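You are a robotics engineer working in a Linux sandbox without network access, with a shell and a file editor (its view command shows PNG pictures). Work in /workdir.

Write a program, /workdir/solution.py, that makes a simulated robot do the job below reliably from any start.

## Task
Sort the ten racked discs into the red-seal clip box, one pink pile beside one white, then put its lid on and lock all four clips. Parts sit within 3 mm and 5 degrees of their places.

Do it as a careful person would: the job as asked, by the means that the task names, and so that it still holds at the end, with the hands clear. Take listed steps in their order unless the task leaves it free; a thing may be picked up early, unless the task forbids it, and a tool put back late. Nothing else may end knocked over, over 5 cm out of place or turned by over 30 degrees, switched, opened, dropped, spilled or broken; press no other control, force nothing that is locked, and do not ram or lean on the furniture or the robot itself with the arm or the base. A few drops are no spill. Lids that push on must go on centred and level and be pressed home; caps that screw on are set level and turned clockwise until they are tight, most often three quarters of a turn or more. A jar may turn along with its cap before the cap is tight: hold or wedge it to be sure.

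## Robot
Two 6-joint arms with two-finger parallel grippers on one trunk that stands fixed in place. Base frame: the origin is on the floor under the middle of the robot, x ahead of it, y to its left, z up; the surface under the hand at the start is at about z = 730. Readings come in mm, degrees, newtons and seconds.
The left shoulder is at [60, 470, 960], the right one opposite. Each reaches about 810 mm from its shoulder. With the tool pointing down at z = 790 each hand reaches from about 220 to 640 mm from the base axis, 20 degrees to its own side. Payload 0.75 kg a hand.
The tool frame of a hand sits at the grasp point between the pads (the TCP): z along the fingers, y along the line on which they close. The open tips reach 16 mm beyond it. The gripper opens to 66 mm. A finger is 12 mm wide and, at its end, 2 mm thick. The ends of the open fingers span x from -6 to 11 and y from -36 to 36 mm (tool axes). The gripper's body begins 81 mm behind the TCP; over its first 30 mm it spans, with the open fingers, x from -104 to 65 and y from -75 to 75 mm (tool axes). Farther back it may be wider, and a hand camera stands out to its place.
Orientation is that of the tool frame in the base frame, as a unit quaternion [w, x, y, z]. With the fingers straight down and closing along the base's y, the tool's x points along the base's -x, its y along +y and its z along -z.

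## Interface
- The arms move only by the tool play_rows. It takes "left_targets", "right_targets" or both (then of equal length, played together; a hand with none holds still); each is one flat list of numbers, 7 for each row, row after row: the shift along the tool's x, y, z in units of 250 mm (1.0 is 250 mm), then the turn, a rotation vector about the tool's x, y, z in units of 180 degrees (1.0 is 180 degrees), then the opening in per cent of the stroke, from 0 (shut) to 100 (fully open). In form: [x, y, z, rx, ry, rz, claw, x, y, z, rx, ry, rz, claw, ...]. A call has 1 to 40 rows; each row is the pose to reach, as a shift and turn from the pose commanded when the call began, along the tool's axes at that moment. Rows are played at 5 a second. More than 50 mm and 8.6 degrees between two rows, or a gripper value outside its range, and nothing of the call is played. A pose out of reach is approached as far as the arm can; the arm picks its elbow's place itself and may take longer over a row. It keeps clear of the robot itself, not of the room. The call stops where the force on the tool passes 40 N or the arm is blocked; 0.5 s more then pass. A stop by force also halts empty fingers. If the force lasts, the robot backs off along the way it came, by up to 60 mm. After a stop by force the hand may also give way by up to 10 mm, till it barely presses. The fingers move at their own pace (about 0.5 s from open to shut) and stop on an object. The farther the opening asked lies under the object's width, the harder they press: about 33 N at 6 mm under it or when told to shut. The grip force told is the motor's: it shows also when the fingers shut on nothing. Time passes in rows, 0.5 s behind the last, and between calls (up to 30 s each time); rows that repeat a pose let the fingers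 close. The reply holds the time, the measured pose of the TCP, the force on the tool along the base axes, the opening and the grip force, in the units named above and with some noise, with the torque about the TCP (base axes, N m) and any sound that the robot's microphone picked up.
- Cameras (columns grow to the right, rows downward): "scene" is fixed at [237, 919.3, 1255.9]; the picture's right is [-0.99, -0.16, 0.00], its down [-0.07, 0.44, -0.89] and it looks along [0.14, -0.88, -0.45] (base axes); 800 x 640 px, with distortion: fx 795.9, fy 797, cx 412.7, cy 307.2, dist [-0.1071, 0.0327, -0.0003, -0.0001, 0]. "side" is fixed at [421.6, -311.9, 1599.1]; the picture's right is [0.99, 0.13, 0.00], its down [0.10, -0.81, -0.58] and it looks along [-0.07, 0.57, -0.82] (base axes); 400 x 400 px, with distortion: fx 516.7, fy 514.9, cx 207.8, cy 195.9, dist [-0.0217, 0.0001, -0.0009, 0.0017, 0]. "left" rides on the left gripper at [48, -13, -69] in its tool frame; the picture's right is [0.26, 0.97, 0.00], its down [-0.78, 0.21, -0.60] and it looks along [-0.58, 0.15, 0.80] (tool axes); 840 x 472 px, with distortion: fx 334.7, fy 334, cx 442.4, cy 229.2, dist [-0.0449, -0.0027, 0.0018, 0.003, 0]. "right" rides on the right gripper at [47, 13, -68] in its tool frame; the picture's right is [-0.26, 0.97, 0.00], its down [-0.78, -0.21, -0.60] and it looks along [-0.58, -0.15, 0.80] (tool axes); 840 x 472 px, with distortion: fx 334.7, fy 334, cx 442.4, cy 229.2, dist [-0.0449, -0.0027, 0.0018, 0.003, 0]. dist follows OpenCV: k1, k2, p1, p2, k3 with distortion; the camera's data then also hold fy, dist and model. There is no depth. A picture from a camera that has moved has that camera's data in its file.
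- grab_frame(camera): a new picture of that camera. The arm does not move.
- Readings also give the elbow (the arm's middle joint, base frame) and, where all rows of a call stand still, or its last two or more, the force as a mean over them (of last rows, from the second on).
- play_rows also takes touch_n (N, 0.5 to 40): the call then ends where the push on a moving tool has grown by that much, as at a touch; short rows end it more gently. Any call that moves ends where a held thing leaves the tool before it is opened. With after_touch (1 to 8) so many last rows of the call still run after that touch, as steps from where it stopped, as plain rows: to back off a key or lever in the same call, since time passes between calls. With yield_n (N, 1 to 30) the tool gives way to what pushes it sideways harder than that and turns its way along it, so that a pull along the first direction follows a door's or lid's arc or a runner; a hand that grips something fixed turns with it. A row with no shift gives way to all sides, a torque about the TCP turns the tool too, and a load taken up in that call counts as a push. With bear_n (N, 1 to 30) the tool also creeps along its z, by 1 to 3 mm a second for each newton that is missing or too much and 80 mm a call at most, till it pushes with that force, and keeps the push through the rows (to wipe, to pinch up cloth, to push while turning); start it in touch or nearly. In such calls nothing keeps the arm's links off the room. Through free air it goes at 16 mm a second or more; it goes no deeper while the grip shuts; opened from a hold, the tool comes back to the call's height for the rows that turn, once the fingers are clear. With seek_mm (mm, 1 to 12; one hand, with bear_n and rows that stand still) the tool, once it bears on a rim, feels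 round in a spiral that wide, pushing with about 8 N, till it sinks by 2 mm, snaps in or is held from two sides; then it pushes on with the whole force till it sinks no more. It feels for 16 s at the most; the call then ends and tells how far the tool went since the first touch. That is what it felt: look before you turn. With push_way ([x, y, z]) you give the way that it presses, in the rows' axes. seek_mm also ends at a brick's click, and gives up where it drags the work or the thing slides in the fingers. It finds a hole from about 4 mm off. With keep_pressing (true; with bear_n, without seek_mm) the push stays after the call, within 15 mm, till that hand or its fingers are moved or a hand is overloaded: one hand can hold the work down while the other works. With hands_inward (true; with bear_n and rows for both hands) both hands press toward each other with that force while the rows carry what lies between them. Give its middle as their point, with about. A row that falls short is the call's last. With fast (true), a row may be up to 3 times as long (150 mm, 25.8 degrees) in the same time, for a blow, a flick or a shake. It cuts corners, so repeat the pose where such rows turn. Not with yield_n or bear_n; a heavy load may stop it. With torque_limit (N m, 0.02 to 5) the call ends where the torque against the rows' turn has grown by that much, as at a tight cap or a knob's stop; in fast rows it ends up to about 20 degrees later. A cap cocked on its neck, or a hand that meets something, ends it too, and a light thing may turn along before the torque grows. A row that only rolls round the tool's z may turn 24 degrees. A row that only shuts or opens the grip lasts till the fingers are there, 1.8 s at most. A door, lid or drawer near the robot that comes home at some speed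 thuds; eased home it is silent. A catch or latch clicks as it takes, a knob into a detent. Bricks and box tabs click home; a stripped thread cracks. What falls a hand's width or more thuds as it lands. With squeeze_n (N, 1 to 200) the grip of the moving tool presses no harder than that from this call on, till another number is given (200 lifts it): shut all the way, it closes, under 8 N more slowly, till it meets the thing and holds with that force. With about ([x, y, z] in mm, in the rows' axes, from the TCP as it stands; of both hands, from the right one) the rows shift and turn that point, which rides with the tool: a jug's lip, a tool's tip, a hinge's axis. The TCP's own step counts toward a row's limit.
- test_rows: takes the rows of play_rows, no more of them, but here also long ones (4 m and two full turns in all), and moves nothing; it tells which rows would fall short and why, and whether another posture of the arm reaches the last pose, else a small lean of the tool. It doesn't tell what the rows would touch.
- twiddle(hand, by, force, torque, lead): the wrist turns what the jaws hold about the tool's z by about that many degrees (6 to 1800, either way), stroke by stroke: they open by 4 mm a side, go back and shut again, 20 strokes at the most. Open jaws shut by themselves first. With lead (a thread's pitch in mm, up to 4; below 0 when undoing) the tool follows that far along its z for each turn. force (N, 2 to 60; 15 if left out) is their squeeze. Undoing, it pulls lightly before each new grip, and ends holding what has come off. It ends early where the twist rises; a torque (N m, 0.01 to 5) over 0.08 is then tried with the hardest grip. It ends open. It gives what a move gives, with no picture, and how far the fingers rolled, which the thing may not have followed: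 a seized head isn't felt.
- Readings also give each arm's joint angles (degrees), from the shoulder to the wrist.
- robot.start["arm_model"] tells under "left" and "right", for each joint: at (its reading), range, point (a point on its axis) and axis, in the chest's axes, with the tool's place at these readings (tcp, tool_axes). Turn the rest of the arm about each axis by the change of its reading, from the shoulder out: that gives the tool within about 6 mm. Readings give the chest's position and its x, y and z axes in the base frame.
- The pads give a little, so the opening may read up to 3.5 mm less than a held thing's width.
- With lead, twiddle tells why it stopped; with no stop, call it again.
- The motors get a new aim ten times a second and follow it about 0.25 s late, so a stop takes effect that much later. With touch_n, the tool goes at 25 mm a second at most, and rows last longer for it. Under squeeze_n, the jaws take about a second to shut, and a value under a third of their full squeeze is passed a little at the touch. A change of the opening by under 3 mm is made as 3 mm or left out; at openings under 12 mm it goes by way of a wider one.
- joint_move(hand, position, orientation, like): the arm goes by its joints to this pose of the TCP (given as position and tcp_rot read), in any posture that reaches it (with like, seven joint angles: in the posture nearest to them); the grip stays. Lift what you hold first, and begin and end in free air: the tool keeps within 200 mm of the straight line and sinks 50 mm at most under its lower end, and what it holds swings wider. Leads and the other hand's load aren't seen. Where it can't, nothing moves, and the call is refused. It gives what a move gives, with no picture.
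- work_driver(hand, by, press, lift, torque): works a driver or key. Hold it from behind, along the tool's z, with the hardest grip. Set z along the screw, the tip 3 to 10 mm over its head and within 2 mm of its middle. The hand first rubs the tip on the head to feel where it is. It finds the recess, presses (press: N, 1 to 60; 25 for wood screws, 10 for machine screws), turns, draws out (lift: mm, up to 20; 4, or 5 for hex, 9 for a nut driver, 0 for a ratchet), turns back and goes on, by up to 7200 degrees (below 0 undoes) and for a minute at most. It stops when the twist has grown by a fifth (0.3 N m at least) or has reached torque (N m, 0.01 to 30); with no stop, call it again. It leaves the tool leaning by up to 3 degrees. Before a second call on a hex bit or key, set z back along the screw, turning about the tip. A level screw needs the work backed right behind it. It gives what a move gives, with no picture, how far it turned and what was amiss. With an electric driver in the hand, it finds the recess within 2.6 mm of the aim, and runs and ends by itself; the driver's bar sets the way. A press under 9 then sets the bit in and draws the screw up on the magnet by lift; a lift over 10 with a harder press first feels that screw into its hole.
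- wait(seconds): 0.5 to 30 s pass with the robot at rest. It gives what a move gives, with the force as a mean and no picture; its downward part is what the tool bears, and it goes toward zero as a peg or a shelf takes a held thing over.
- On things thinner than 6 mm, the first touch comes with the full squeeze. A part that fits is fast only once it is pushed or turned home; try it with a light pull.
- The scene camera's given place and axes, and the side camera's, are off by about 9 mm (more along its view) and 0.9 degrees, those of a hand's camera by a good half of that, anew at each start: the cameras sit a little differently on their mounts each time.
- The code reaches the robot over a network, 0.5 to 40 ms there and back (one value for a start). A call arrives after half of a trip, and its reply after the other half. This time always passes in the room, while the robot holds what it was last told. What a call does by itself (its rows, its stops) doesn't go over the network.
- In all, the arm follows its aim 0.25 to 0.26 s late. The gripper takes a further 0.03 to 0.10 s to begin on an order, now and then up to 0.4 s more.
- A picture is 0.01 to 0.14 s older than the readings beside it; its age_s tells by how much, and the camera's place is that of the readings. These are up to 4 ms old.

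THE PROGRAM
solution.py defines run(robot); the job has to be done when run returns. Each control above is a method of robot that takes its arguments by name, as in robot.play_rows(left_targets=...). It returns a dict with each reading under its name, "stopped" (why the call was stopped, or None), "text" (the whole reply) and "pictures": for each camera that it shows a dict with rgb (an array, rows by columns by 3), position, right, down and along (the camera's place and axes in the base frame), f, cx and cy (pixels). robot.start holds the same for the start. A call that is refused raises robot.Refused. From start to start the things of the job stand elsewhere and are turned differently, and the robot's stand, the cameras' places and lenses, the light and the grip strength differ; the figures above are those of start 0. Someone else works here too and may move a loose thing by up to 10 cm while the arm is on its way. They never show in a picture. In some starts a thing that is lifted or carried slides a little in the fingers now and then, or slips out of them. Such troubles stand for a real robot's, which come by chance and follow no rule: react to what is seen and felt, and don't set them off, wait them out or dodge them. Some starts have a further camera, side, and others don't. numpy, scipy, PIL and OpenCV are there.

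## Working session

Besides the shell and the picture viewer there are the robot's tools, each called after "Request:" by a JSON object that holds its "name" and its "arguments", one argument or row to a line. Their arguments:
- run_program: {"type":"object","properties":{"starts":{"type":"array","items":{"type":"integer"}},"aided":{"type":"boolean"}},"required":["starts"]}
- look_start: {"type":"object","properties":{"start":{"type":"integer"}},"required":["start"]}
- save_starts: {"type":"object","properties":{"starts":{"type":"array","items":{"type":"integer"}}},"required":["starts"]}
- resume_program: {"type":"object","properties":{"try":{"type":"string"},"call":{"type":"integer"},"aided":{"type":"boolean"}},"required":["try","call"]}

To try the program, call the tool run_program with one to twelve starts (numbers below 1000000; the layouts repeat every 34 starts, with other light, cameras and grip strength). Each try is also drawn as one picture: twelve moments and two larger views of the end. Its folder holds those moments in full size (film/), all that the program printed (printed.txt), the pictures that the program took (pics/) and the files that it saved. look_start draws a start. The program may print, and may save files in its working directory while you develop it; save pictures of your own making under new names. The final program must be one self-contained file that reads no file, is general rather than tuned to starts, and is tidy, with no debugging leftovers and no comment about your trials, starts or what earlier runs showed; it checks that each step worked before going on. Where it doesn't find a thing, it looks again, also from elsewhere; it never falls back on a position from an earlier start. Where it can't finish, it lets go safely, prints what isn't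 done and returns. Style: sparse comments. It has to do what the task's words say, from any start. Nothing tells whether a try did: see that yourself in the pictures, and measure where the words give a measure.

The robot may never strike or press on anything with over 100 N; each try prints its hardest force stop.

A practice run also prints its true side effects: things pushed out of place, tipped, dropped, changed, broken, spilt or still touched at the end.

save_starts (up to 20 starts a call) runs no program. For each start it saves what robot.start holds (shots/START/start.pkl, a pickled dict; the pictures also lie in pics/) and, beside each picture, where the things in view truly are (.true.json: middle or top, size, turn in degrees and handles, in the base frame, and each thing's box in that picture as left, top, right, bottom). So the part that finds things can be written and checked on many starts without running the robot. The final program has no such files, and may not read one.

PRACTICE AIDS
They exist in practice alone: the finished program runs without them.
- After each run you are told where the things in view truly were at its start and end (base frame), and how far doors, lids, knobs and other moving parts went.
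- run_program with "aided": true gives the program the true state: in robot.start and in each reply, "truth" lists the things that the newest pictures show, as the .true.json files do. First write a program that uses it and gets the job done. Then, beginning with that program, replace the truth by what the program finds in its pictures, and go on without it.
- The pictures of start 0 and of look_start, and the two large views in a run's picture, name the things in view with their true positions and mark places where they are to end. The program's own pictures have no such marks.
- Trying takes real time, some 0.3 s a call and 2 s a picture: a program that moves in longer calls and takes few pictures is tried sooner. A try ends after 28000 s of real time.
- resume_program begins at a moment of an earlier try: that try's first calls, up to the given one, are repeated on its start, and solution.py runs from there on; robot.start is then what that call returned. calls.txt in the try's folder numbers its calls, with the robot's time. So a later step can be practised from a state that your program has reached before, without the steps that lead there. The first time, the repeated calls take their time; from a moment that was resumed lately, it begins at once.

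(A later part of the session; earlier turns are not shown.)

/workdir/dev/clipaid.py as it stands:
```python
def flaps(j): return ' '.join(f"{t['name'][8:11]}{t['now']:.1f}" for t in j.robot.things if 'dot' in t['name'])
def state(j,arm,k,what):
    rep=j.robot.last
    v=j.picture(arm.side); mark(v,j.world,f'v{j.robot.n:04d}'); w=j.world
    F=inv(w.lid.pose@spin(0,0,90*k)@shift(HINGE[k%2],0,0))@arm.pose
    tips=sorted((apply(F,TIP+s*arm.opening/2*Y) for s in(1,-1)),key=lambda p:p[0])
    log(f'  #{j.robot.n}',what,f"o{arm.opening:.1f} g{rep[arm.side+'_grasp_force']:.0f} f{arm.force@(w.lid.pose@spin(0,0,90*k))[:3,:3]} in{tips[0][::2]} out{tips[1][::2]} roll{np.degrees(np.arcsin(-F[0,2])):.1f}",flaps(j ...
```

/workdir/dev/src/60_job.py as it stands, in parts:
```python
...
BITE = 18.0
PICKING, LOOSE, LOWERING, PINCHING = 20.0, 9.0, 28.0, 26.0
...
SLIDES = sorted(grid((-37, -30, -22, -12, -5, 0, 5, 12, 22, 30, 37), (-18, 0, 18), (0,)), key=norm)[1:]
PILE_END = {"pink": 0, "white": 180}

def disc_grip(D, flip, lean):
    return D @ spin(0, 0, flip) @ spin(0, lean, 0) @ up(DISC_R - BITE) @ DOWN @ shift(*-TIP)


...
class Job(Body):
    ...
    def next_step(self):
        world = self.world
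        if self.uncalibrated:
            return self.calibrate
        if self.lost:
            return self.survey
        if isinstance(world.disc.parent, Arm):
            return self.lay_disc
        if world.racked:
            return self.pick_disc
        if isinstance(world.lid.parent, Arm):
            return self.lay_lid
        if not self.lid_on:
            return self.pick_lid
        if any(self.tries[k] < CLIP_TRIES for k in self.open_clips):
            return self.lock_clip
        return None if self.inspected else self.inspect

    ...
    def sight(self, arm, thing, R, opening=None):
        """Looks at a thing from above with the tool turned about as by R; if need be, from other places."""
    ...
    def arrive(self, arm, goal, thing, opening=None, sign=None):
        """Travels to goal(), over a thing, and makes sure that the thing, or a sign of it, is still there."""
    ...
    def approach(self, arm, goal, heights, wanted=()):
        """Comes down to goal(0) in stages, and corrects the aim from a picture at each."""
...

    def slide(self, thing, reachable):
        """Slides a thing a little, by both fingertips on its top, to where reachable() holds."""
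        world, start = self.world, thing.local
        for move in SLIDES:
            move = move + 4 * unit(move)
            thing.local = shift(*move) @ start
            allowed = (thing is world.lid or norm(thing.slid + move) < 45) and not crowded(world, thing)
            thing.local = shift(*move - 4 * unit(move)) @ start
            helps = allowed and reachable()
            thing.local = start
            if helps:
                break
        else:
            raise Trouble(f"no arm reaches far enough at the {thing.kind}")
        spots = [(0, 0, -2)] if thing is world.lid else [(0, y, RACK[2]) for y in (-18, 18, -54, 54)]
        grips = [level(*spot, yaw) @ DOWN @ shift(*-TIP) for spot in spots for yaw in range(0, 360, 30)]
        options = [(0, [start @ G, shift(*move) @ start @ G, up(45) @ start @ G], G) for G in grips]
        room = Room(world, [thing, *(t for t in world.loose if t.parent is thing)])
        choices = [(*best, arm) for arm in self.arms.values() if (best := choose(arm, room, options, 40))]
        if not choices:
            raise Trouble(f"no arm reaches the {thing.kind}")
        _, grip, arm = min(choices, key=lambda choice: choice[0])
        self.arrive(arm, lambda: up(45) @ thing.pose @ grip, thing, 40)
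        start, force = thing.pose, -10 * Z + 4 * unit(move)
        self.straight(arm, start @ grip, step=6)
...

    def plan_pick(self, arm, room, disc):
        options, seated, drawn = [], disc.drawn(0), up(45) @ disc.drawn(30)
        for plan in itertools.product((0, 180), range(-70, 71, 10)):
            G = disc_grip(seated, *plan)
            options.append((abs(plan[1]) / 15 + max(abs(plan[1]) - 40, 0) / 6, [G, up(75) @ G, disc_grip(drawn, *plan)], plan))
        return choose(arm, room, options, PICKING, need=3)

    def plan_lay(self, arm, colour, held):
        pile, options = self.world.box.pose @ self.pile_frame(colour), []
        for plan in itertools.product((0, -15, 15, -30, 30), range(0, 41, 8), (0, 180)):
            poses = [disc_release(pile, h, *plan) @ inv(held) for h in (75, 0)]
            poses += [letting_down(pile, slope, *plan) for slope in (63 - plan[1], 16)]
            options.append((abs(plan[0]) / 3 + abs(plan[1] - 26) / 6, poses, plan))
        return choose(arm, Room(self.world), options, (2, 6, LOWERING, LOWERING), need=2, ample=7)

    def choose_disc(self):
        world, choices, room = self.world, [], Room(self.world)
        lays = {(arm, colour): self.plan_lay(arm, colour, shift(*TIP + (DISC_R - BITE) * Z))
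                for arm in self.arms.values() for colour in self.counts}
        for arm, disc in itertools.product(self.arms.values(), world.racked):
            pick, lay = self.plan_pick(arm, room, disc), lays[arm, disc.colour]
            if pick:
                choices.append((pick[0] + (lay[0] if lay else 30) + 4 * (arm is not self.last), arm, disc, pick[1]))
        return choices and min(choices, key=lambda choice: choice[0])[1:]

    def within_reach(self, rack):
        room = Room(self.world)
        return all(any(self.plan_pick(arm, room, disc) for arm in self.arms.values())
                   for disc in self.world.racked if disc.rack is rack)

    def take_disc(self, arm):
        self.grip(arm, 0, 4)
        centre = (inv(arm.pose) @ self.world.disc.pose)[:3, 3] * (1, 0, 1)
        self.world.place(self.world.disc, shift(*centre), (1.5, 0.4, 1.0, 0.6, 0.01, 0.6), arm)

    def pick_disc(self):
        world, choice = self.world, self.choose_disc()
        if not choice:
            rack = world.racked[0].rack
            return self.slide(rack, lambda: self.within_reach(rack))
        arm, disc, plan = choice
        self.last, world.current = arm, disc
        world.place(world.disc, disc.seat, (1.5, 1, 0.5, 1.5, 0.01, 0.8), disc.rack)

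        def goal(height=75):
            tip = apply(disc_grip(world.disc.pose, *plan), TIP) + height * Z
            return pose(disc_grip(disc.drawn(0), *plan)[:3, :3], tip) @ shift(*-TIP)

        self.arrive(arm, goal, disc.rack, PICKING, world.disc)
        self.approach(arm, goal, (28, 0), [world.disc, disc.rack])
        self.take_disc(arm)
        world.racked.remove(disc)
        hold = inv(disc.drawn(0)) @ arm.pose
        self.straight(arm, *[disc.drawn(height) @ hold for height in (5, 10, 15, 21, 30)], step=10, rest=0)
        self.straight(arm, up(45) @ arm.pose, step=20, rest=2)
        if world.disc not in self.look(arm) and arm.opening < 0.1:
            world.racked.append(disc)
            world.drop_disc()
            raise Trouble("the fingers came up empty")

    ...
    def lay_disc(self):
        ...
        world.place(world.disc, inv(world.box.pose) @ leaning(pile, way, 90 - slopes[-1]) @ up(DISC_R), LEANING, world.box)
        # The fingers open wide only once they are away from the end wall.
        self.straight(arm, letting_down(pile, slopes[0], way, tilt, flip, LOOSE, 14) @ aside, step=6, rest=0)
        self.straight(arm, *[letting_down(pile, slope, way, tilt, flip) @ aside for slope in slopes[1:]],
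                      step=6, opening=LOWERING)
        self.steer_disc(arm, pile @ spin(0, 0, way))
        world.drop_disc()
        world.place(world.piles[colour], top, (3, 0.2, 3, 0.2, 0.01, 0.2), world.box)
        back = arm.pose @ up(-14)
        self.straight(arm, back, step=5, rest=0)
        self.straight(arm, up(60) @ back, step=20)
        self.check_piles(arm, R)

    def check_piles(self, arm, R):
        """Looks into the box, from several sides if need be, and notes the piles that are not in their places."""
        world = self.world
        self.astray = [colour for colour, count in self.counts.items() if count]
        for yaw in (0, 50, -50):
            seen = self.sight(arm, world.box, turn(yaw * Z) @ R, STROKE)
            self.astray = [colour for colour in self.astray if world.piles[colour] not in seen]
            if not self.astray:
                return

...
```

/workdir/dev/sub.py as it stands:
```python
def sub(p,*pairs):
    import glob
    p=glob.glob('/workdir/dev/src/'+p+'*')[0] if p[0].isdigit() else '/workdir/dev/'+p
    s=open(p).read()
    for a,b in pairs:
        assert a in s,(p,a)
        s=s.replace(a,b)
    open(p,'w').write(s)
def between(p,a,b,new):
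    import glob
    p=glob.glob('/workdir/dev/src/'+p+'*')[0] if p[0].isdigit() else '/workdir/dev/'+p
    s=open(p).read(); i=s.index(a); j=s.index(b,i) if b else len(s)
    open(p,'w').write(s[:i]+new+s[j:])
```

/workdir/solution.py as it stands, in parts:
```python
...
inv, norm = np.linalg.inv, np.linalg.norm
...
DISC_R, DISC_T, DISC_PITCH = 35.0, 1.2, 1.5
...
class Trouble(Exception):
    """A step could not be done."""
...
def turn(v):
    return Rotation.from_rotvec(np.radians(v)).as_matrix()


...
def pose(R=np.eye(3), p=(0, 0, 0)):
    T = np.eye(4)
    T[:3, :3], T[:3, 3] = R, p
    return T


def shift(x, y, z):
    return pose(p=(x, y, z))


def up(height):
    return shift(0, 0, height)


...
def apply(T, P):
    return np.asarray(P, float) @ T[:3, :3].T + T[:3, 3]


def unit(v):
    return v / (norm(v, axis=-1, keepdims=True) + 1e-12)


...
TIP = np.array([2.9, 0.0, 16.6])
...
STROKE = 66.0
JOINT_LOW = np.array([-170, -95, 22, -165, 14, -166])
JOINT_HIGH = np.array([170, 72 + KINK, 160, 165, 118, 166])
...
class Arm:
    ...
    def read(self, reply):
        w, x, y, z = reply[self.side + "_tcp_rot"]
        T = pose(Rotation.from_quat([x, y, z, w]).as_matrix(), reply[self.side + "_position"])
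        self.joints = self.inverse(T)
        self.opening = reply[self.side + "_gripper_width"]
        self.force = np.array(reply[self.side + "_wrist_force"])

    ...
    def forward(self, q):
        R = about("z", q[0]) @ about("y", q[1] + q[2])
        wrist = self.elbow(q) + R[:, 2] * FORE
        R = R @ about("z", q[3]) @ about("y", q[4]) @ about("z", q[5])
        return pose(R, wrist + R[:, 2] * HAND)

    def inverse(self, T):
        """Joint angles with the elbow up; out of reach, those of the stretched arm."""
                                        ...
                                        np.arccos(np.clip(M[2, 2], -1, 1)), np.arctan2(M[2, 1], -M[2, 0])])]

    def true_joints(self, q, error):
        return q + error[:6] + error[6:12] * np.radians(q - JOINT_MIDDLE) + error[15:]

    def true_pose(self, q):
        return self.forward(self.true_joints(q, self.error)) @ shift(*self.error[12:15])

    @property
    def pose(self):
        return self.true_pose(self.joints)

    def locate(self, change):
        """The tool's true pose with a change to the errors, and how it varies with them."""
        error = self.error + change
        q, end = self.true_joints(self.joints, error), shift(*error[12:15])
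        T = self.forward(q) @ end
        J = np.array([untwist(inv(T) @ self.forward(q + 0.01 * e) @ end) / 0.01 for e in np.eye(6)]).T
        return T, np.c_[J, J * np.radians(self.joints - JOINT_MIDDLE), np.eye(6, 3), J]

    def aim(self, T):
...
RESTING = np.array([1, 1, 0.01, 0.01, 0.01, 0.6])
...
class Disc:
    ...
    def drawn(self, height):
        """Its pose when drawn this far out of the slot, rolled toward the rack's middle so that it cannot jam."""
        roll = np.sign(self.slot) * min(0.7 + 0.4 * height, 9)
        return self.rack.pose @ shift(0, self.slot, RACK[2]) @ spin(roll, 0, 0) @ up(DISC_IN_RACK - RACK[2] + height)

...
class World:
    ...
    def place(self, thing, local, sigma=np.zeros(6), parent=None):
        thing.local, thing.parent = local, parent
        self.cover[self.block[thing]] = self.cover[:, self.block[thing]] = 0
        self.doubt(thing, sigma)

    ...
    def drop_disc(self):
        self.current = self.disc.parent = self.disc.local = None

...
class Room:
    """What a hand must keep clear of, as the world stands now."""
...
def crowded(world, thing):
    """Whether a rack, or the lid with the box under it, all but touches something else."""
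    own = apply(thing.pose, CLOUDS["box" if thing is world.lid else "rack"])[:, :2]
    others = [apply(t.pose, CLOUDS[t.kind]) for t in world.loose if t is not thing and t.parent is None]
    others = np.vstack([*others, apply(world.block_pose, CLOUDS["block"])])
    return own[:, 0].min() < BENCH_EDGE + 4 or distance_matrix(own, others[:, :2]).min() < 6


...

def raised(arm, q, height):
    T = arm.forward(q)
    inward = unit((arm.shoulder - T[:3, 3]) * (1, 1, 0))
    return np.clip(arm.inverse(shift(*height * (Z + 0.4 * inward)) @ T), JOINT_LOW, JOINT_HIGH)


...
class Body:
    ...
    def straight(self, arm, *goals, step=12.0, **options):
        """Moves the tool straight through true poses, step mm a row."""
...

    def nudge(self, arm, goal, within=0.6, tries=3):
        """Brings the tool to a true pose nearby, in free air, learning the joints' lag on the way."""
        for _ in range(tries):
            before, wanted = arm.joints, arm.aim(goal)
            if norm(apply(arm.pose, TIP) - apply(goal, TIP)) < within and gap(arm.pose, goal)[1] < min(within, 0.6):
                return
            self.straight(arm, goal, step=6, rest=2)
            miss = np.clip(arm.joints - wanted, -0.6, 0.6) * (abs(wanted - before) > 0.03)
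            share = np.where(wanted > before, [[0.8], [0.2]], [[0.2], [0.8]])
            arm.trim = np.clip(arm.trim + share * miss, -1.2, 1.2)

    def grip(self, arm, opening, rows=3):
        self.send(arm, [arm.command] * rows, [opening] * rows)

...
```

View /workdir/dev/m.png

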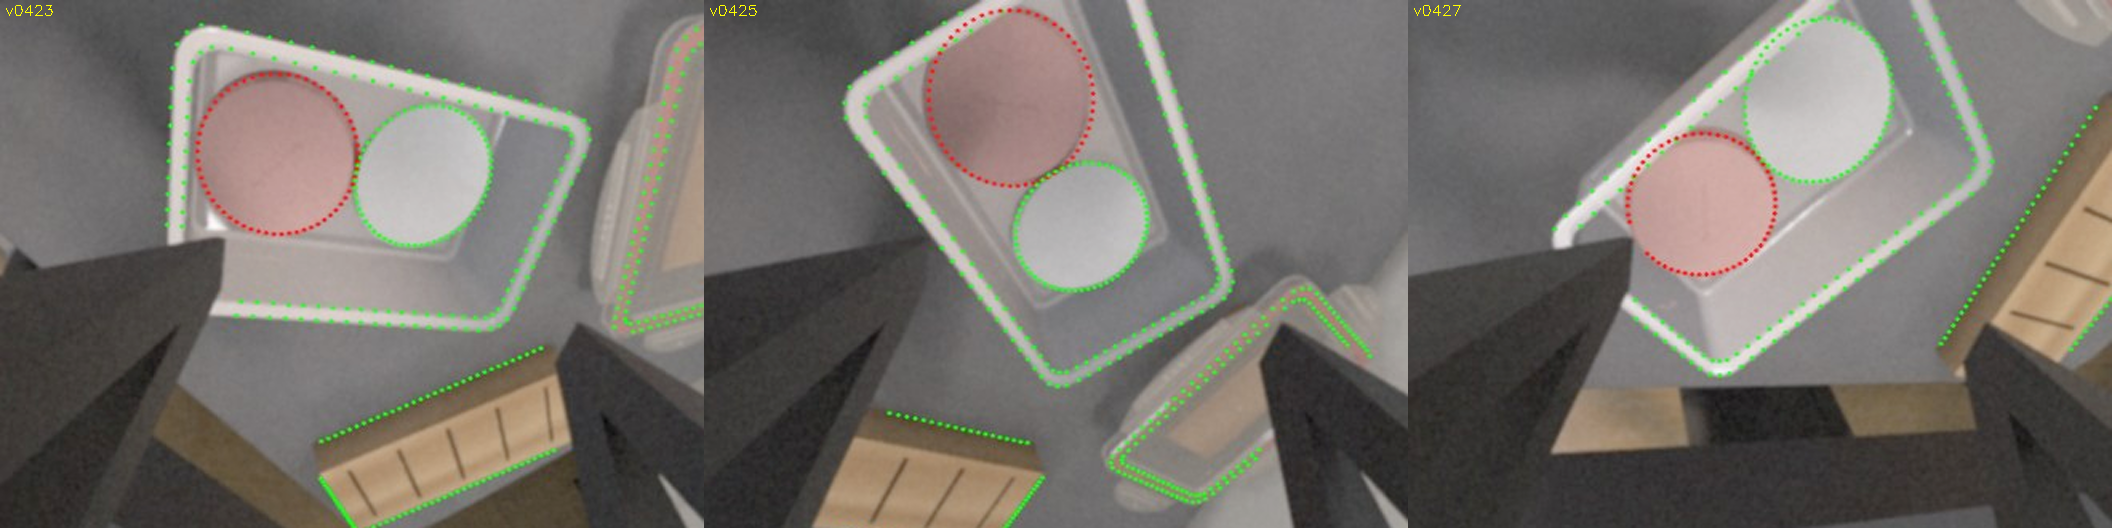

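```bash
cd /workdir; grep -l 'left the tool' runs/*/log.txt runs/*/printed.txt 2>/dev/null | tr '\n' ' '; echo; grep -h 'left the tool' runs/0[3-6]*/log.txt | cut -c1-250; ls -d runs/0[4-6]* | wc -l; cat dev/sub.py; cat dev/mk.sh; cat dev/full.py; grep -n 'up([0-9]*) @ arm.pose' dev/src/*.py; grep -n 'def \|^class' dev/aid.py
```

```text
runs/023_start5/log.txt runs/050_start49/log.txt runs/062_start108/log.txt runs/050_start49/printed.txt runs/062_start108/printed.txt 
   #391 play_rows stopped in row 4 (left hand): the held thing left the tool; the commanded pose is now the measured one []
TROUBLE the left arm did not get there (stopped in row 4 (left hand): the held thing left the tool; the commanded pose is now the measured one)
   #495 play_rows stopped in row 5 (left hand): the held thing left the tool; the commanded pose is now the measured one ['stopped in row 5 (left hand): the held thing left the tool; the commanded pose is now the measured one']
TROUBLE the left arm did not get there (stopped in row 5 (left hand): the held thing left the tool; the commanded pose is now the measured one)
65
def sub(p,*pairs):
    import glob
    p=glob.glob('/workdir/dev/src/'+p+'*')[0] if p[0].isdigit() else '/workdir/dev/'+p
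    s=open(p).read()
    for a,b in pairs:
        assert a in s,(p,a)
        s=s.replace(a,b)
    open(p,'w').write(s)
def between(p,a,b,new):
    import glob
    p=glob.glob('/workdir/dev/src/'+p+'*')[0] if p[0].isdigit() else '/workdir/dev/'+p
    s=open(p).read(); i=s.index(a); j=s.index(b,i) if b else len(s)
    open(p,'w').write(s[:i]+new+s[j:])
#!/bin/bash
cd /workdir; cat dev/src/*.py dev/aid.py dev/clipaid.py dev/$1.py > solution.py
def run(robot):
    guarded(Dbg(Proxy(robot)).work)
dev/src/60_job.py:147:        self.straight(arm, up(70) @ arm.pose)
dev/src/60_job.py:154:                    self.straight(arm, up(50) @ arm.pose, step=10)
dev/src/60_job.py:321:        self.straight(arm, up(45) @ arm.pose, step=9)
dev/src/60_job.py:386:        self.straight(arm, up(45) @ arm.pose, step=20, rest=2)
dev/src/60_job.py:537:        self.straight(arm, up(15) @ arm.pose, step=4, rest=0)
dev/src/60_job.py:538:        self.straight(arm, up(40) @ arm.pose, step=10, rest=2)
dev/src/60_job.py:582:        self.straight(arm, up(40) @ arm.pose, step=8)
dev/src/60_job.py:614:        self.straight(arm, up(45) @ arm.pose, step=9)
6:def _register():
11:def log(*a): print(*a,file=_log)
12:def truth(rep):
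14:class Proxy:
15:    def __init__(s,r,n=0): s._r=r; s.n=n; s.t=0; s.pic=0; s.reply=r.start; s.things=[]; s.known={re.sub(r'[-\d.]+','',l)[:25] for l in r.start['text'].split('\n')}
16:    def __getattr__(s,k):
19:        def call(*x,**kw):
27:def mark(view,world,name,seen=()):
35:def terr(T,t): return np.r_[T[:2,3]-t['centre'][:2],(heading(T)-t['yaw']+90)%180-90]
36:class Done(Exception): pass
37:class Dbg(Job):
38:    def lid_misfit(s):
41:    def names(s):
43:    def save(s,name):
45:    def look(s,arm,*a,**k):
48:    def watch_disc(s):
50:        def p(name): vs.append(pic(s,name)); return vs[-1]
55:    def report(s,arm,b,seen,t):
71:    def next_step(s):
75:        def step():
86:    def true_box(s):
91:    def plan_lay(s,arm,colour,held):
95:    def after(s,name):
101:def revive(robot,path):
103:def guarded(f):
```

```bash
cd /workdir; cp -r dev/src dev/src_bak_ctx10; cat > /tmp/ed.py <<'E'
exec(open('/workdir/dev/sub.py').read())
sub('40',('''def raised(arm, q, height):
    T = arm.forward(q)
    inward = unit((arm.shoulder - T[:3, 3]) * (1, 1, 0))
    return np.clip(arm.inverse(shift(*height * (Z + 0.4 * inward)) @ T), JOINT_LOW, JOINT_HIGH)
''','''def lifted(arm, T, height, inward):
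    """A pose raised by this height, and drawn toward the shoulder by a share of it."""
    return shift(*height * (Z + inward * unit((arm.shoulder - T[:3, 3]) * (1, 1, 0)))) @ T


def raised(arm, q, height):
    return np.clip(arm.inverse(lifted(arm, arm.forward(q), height, 0.4)), JOINT_LOW, JOINT_HIGH)
'''))
sub('50',('''    def nudge(self''','''    def rise(self, arm, height, **options):
        """Lifts the tool straight up, or a little inward where the arm is nearly stretched."""
        self.straight(arm, lifted(arm, arm.pose, height, 0.15 * (arm.joints[2] < JOINT_LOW[2])), **options)

    def nudge(self'''))
import re
p='/workdir/dev/src/60_job.py'; s=open(p).read()
s=re.sub(r'self\.straight\(arm, up\((\d+)\) @ arm\.pose',r'self.rise(arm, \1',s); open(p,'w').write(s)
sub('60',('''        back = arm.pose @ up(-14)
        self.straight(arm, back, step=5, rest=0)
        self.straight(arm, up(60) @ back, step=20)
''','''        back = arm.pose @ up(-14)
        self.straight(arm, back, step=5, rest=0)
        self.straight(arm, lifted(arm, back, 60, 0.15 * arm.stretched), step=20)
'''),
('''            seen = self.sight(arm, world.box, turn(yaw * Z) @ R, STROKE)
            self.astray = [colour for colour in self.astray if world.piles[colour] not in seen]
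''','''            self.sight(arm, world.box, turn(yaw * Z) @ R, STROKE)
            self.astray = [c for c in self.astray if world.piles[c].count < 10 or world.piles[c].share < 0.35]
'''))
sub('50',('0.15 * (arm.joints[2] < JOINT_LOW[2])','0.15 * arm.stretched'))
sub('20',('''    def locate(self''','''    @property
    def stretched(self):
        return self.joints[2] < JOINT_LOW[2]

    def locate(self'''))
between('60','    def slide(self, thing, reachable):','        spots = [','''    # Making room

    def least_move(self, thing, reachable):
        """A short move of a thing over the table after which reachable() holds."""
        start = thing.local
        for needed in SLIDES:
            move = needed + 4 * unit(needed)
            thing.local = shift(*move) @ start
            allowed = (thing is self.world.lid or norm(thing.slid + move) < 45) and not crowded(self.world, thing)
            thing.local = shift(*needed) @ start
            helps = allowed and reachable()
            thing.local = start
            if helps:
                return move
        raise Trouble(f"no arm reaches far enough at the {thing.kind}")

    def check_move(self, arm, thing, move):
        """Lifts the hand off a thing that it has moved, and sees how far it went."""
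        start = thing.pose
        self.rise(arm, 55, step=9)
        self.world.place(thing, shift(*move) @ start, 6 * RESTING)
        self.sight(arm, thing, arm.pose[:3, :3])
        thing.slid += thing.pose[:3, 3] - start[:3, 3]

    def drag(self, arm, disc, plan):
        """Draws a rack along by one of its discs, to where the others are within reach."""
        world, rack = self.world, disc.rack
        move = self.least_move(rack, lambda: self.plan_pick(arm, Room(world), disc, [plan]) and self.within_reach(rack))
        self.reach_disc(arm, disc, plan)
        with contextlib.suppress(Trouble):
            self.grip(arm, 0, 4)
            self.straight(arm, shift(*move + Z) @ arm.pose, step=3, rest=2)
        self.grip(arm, PICKING)
        world.drop_disc()
        self.check_move(arm, rack, move)

    def slide(self, thing, reachable):
        """Slides a thing, by both fingertips on its top, to where reachable() holds."""
        world, move = self.world, self.least_move(thing, reachable)
''')
sub('60',('''        self.rise(arm, 45, step=9)
        world.place(thing, shift(*move) @ start, 6 * RESTING)
        self.sight(arm, thing, arm.pose[:3, :3])
        thing.slid += thing.pose[:3, 3] - start[:3, 3]
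''','''        self.check_move(arm, thing, move)
'''),
('''options = [(0, [start @ G, shift(*move) @ start @ G, up(45) @ start @ G], G) for G in grips]''',
 '''options = [(0, [thing.pose @ G, shift(*move) @ thing.pose @ G, up(45) @ thing.pose @ G], G) for G in grips]'''),
('''    def plan_pick(self, arm, room, disc):''','''    def plan_pick(self, arm, room, disc, plans=PICKS):'''),
('''        for plan in itertools.product((0, 180), range(-70, 71, 10)):''','''        for plan in plans:'''),
('''PILE_END =''','''PICKS = list(itertools.product((0, 180), range(-70, 71, 10)))
PILE_END ='''))
between('60','    def choose_disc(self):','    def within_reach','''    def plan_discs(self):
        """The best way to each racked disc that is within reach, as (cost, arm, disc, plan), the easiest first."""
        world, choices, room = self.world, [], Room(self.world)
        lays = {(arm, colour): self.plan_lay(arm, colour, shift(*TIP + (DISC_R - BITE) * Z))
                for arm in self.arms.values() for colour in self.counts}
        for disc in world.racked:
            ways = []
            for arm in self.arms.values():
                pick, lay = self.plan_pick(arm, room, disc), lays[arm, disc.colour]
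                if pick:
                    ways.append((pick[0] + (lay[0] if lay else 30) + 4 * (arm is not self.last), arm, disc, pick[1]))
            choices += sorted(ways, key=lambda way: way[0])[:1]
        return sorted(choices, key=lambda choice: choice[0])

''')
between('60','    def pick_disc(self):','        hold = inv(disc.drawn(0))','''    def reach_disc(self, arm, disc, plan):
        """Brings the open fingers to either side of a racked disc."""
        world = self.world
        self.last, world.current = arm, disc
        world.place(world.disc, disc.seat, (1.5, 1, 0.5, 1.5, 0.01, 0.8), disc.rack)

        def goal(height=75):
            tip = apply(disc_grip(world.disc.pose, *plan), TIP) + height * Z
            return pose(disc_grip(disc.drawn(0), *plan)[:3, :3], tip) @ shift(*-TIP)

        self.arrive(arm, goal, disc.rack, PICKING, world.disc)
        self.approach(arm, goal, (28, 0), [world.disc, disc.rack])

    def next_disc(self):
        """Picks the easiest disc, but keeps one in each rack till last, to draw the rack along by if need be."""
        racked, choices = self.world.racked, [choice[1:] for choice in self.plan_discs()]
        for i, (arm, disc, plan) in enumerate(choices):
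            spare = any(other.rack is disc.rack for _, other, _ in choices[:i])
            if spare or sum(other.rack is disc.rack for other in racked) == 1:
                return self.pick_disc(arm, disc, plan)
        if choices:
            return self.drag(*choices[0])
        return self.slide(racked[0].rack, lambda: self.within_reach(racked[0].rack))

    def pick_disc(self, arm, disc, plan):
        world = self.world
        self.reach_disc(arm, disc, plan)
        self.take_disc(arm)
        world.racked.remove(disc)
''')
sub('60',('            return self.pick_disc\n','            return self.next_disc\n'))
E
python3 /tmp/ed.py; grep -n 'pick_disc\|choose_disc' dev/*.py | grep -v '^dev/[et]' | cut -c1-160; sed -n 71,100p dev/aid.py; cat dev/src/*.py > solution.py; (timeout 560 python3 dev/smoke.py 6 7 11 2 > /tmp/sm_a.txt 2>&1 &) ; timeout 560 python3 dev/smoke.py 19 26 29 0 > /tmp/sm_b.txt 2>&1; sleep 15; cat /tmp/sm_a.txt /tmp/sm_b.txt
```

```text
    def next_step(s):
        f=super().next_step()
        if f is None: return None
        if f.__name__==s.stop_at: s.save(f's{s.robot.n:04d}'); log('stop',s.robot.n); raise Done()
        def step():
            r=s.robot; s.save(f's{r.n:04d}')
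            w=s.world
            log(f'== #{r.n} {f.__name__} t={r.t:.0f} wall={w.wall.pose[0,3]:.0f},{w.wall.pose[1,3]:.0f},{heading(w.wall.pose):.1f},s{w.wall_score:.0f}',' '.join(f'{d.red/max(d.weight,1):.2f}' for d in w.racked+[w.current]*bool(w.current)))
            try: f()
            except Trouble as e:
                log('TROUBLE',e); s.nt=getattr(s,'nt',0)+1
                if s.nt>=s.most: raise Done()
                raise
            s.after(f.__name__)
        return step
    def true_box(s):
        B=[t for t in s.robot.things if t['name']=='red-seal clip box']
        if not B or s.world.box.local is None: return None
        B=level(*B[0]['centre'][:2],TABLE,B[0]['yaw'])
        return B@spin(0,0,180) if B[:,0]@s.world.box.pose[:,0]<0 else B
    def plan_lay(s,arm,colour,held):
        b=super().plan_lay(arm,colour,held)
        if s.world.disc.parent is arm: log('  plan',colour,b)
        return b
    def after(s,name):
        w=s.world; B=s.true_box()
        if name=='lay_disc' and B is not None:
            ds=[(apply(inv(B),t['centre']),t['tilt']) for t in s.robot.things if t['name']=='greeting disc']
            log('  true piles',' '.join(f'{p}'+('' if t in(0,180) else f'T{t}') for p,t in sorted(ds,key=lambda d:(d[0][0]>0,d[0][2])) if abs(p[0])<75 and abs(p[1])<50))
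        if name=='lay_disc': log('  est piles',[p.local[:2,3] for p in w.piles.values() if p.local is not None],'ASTRAY'*len(s.astray))
6 calls 421 t=446 cpu=9 {'pink': 6, 'white': 4} True [] [array([-9.,  0.])]
7 calls 431 t=479 cpu=12 {'pink': 6, 'white': 4} True [] [array([-16.,   0.])]
11 calls 419 t=492 cpu=11 {'pink': 6, 'white': 4} True [] [array([-34.,   0.])]
2 calls 501 t=615 cpu=12 {'pink': 6, 'white': 4} True [] []
19 calls 408 t=493 cpu=9 {'pink': 5, 'white': 5} True [] [array([9., 0.]), array([-16.,   0.]), array([16.,  0.])]
26 calls 432 t=481 cpu=11 {'pink': 6, 'white': 4} True [] [array([-16.,   0.])]
29 calls 489 t=605 cpu=12 {'pink': 6, 'white': 4} True [] []
0 calls 409 t=443 cpu=12 {'pink': 6, 'white': 4} True [] []
```

```bash
cd /workdir; dev/mk.sh full
```

```text
(no output)
```

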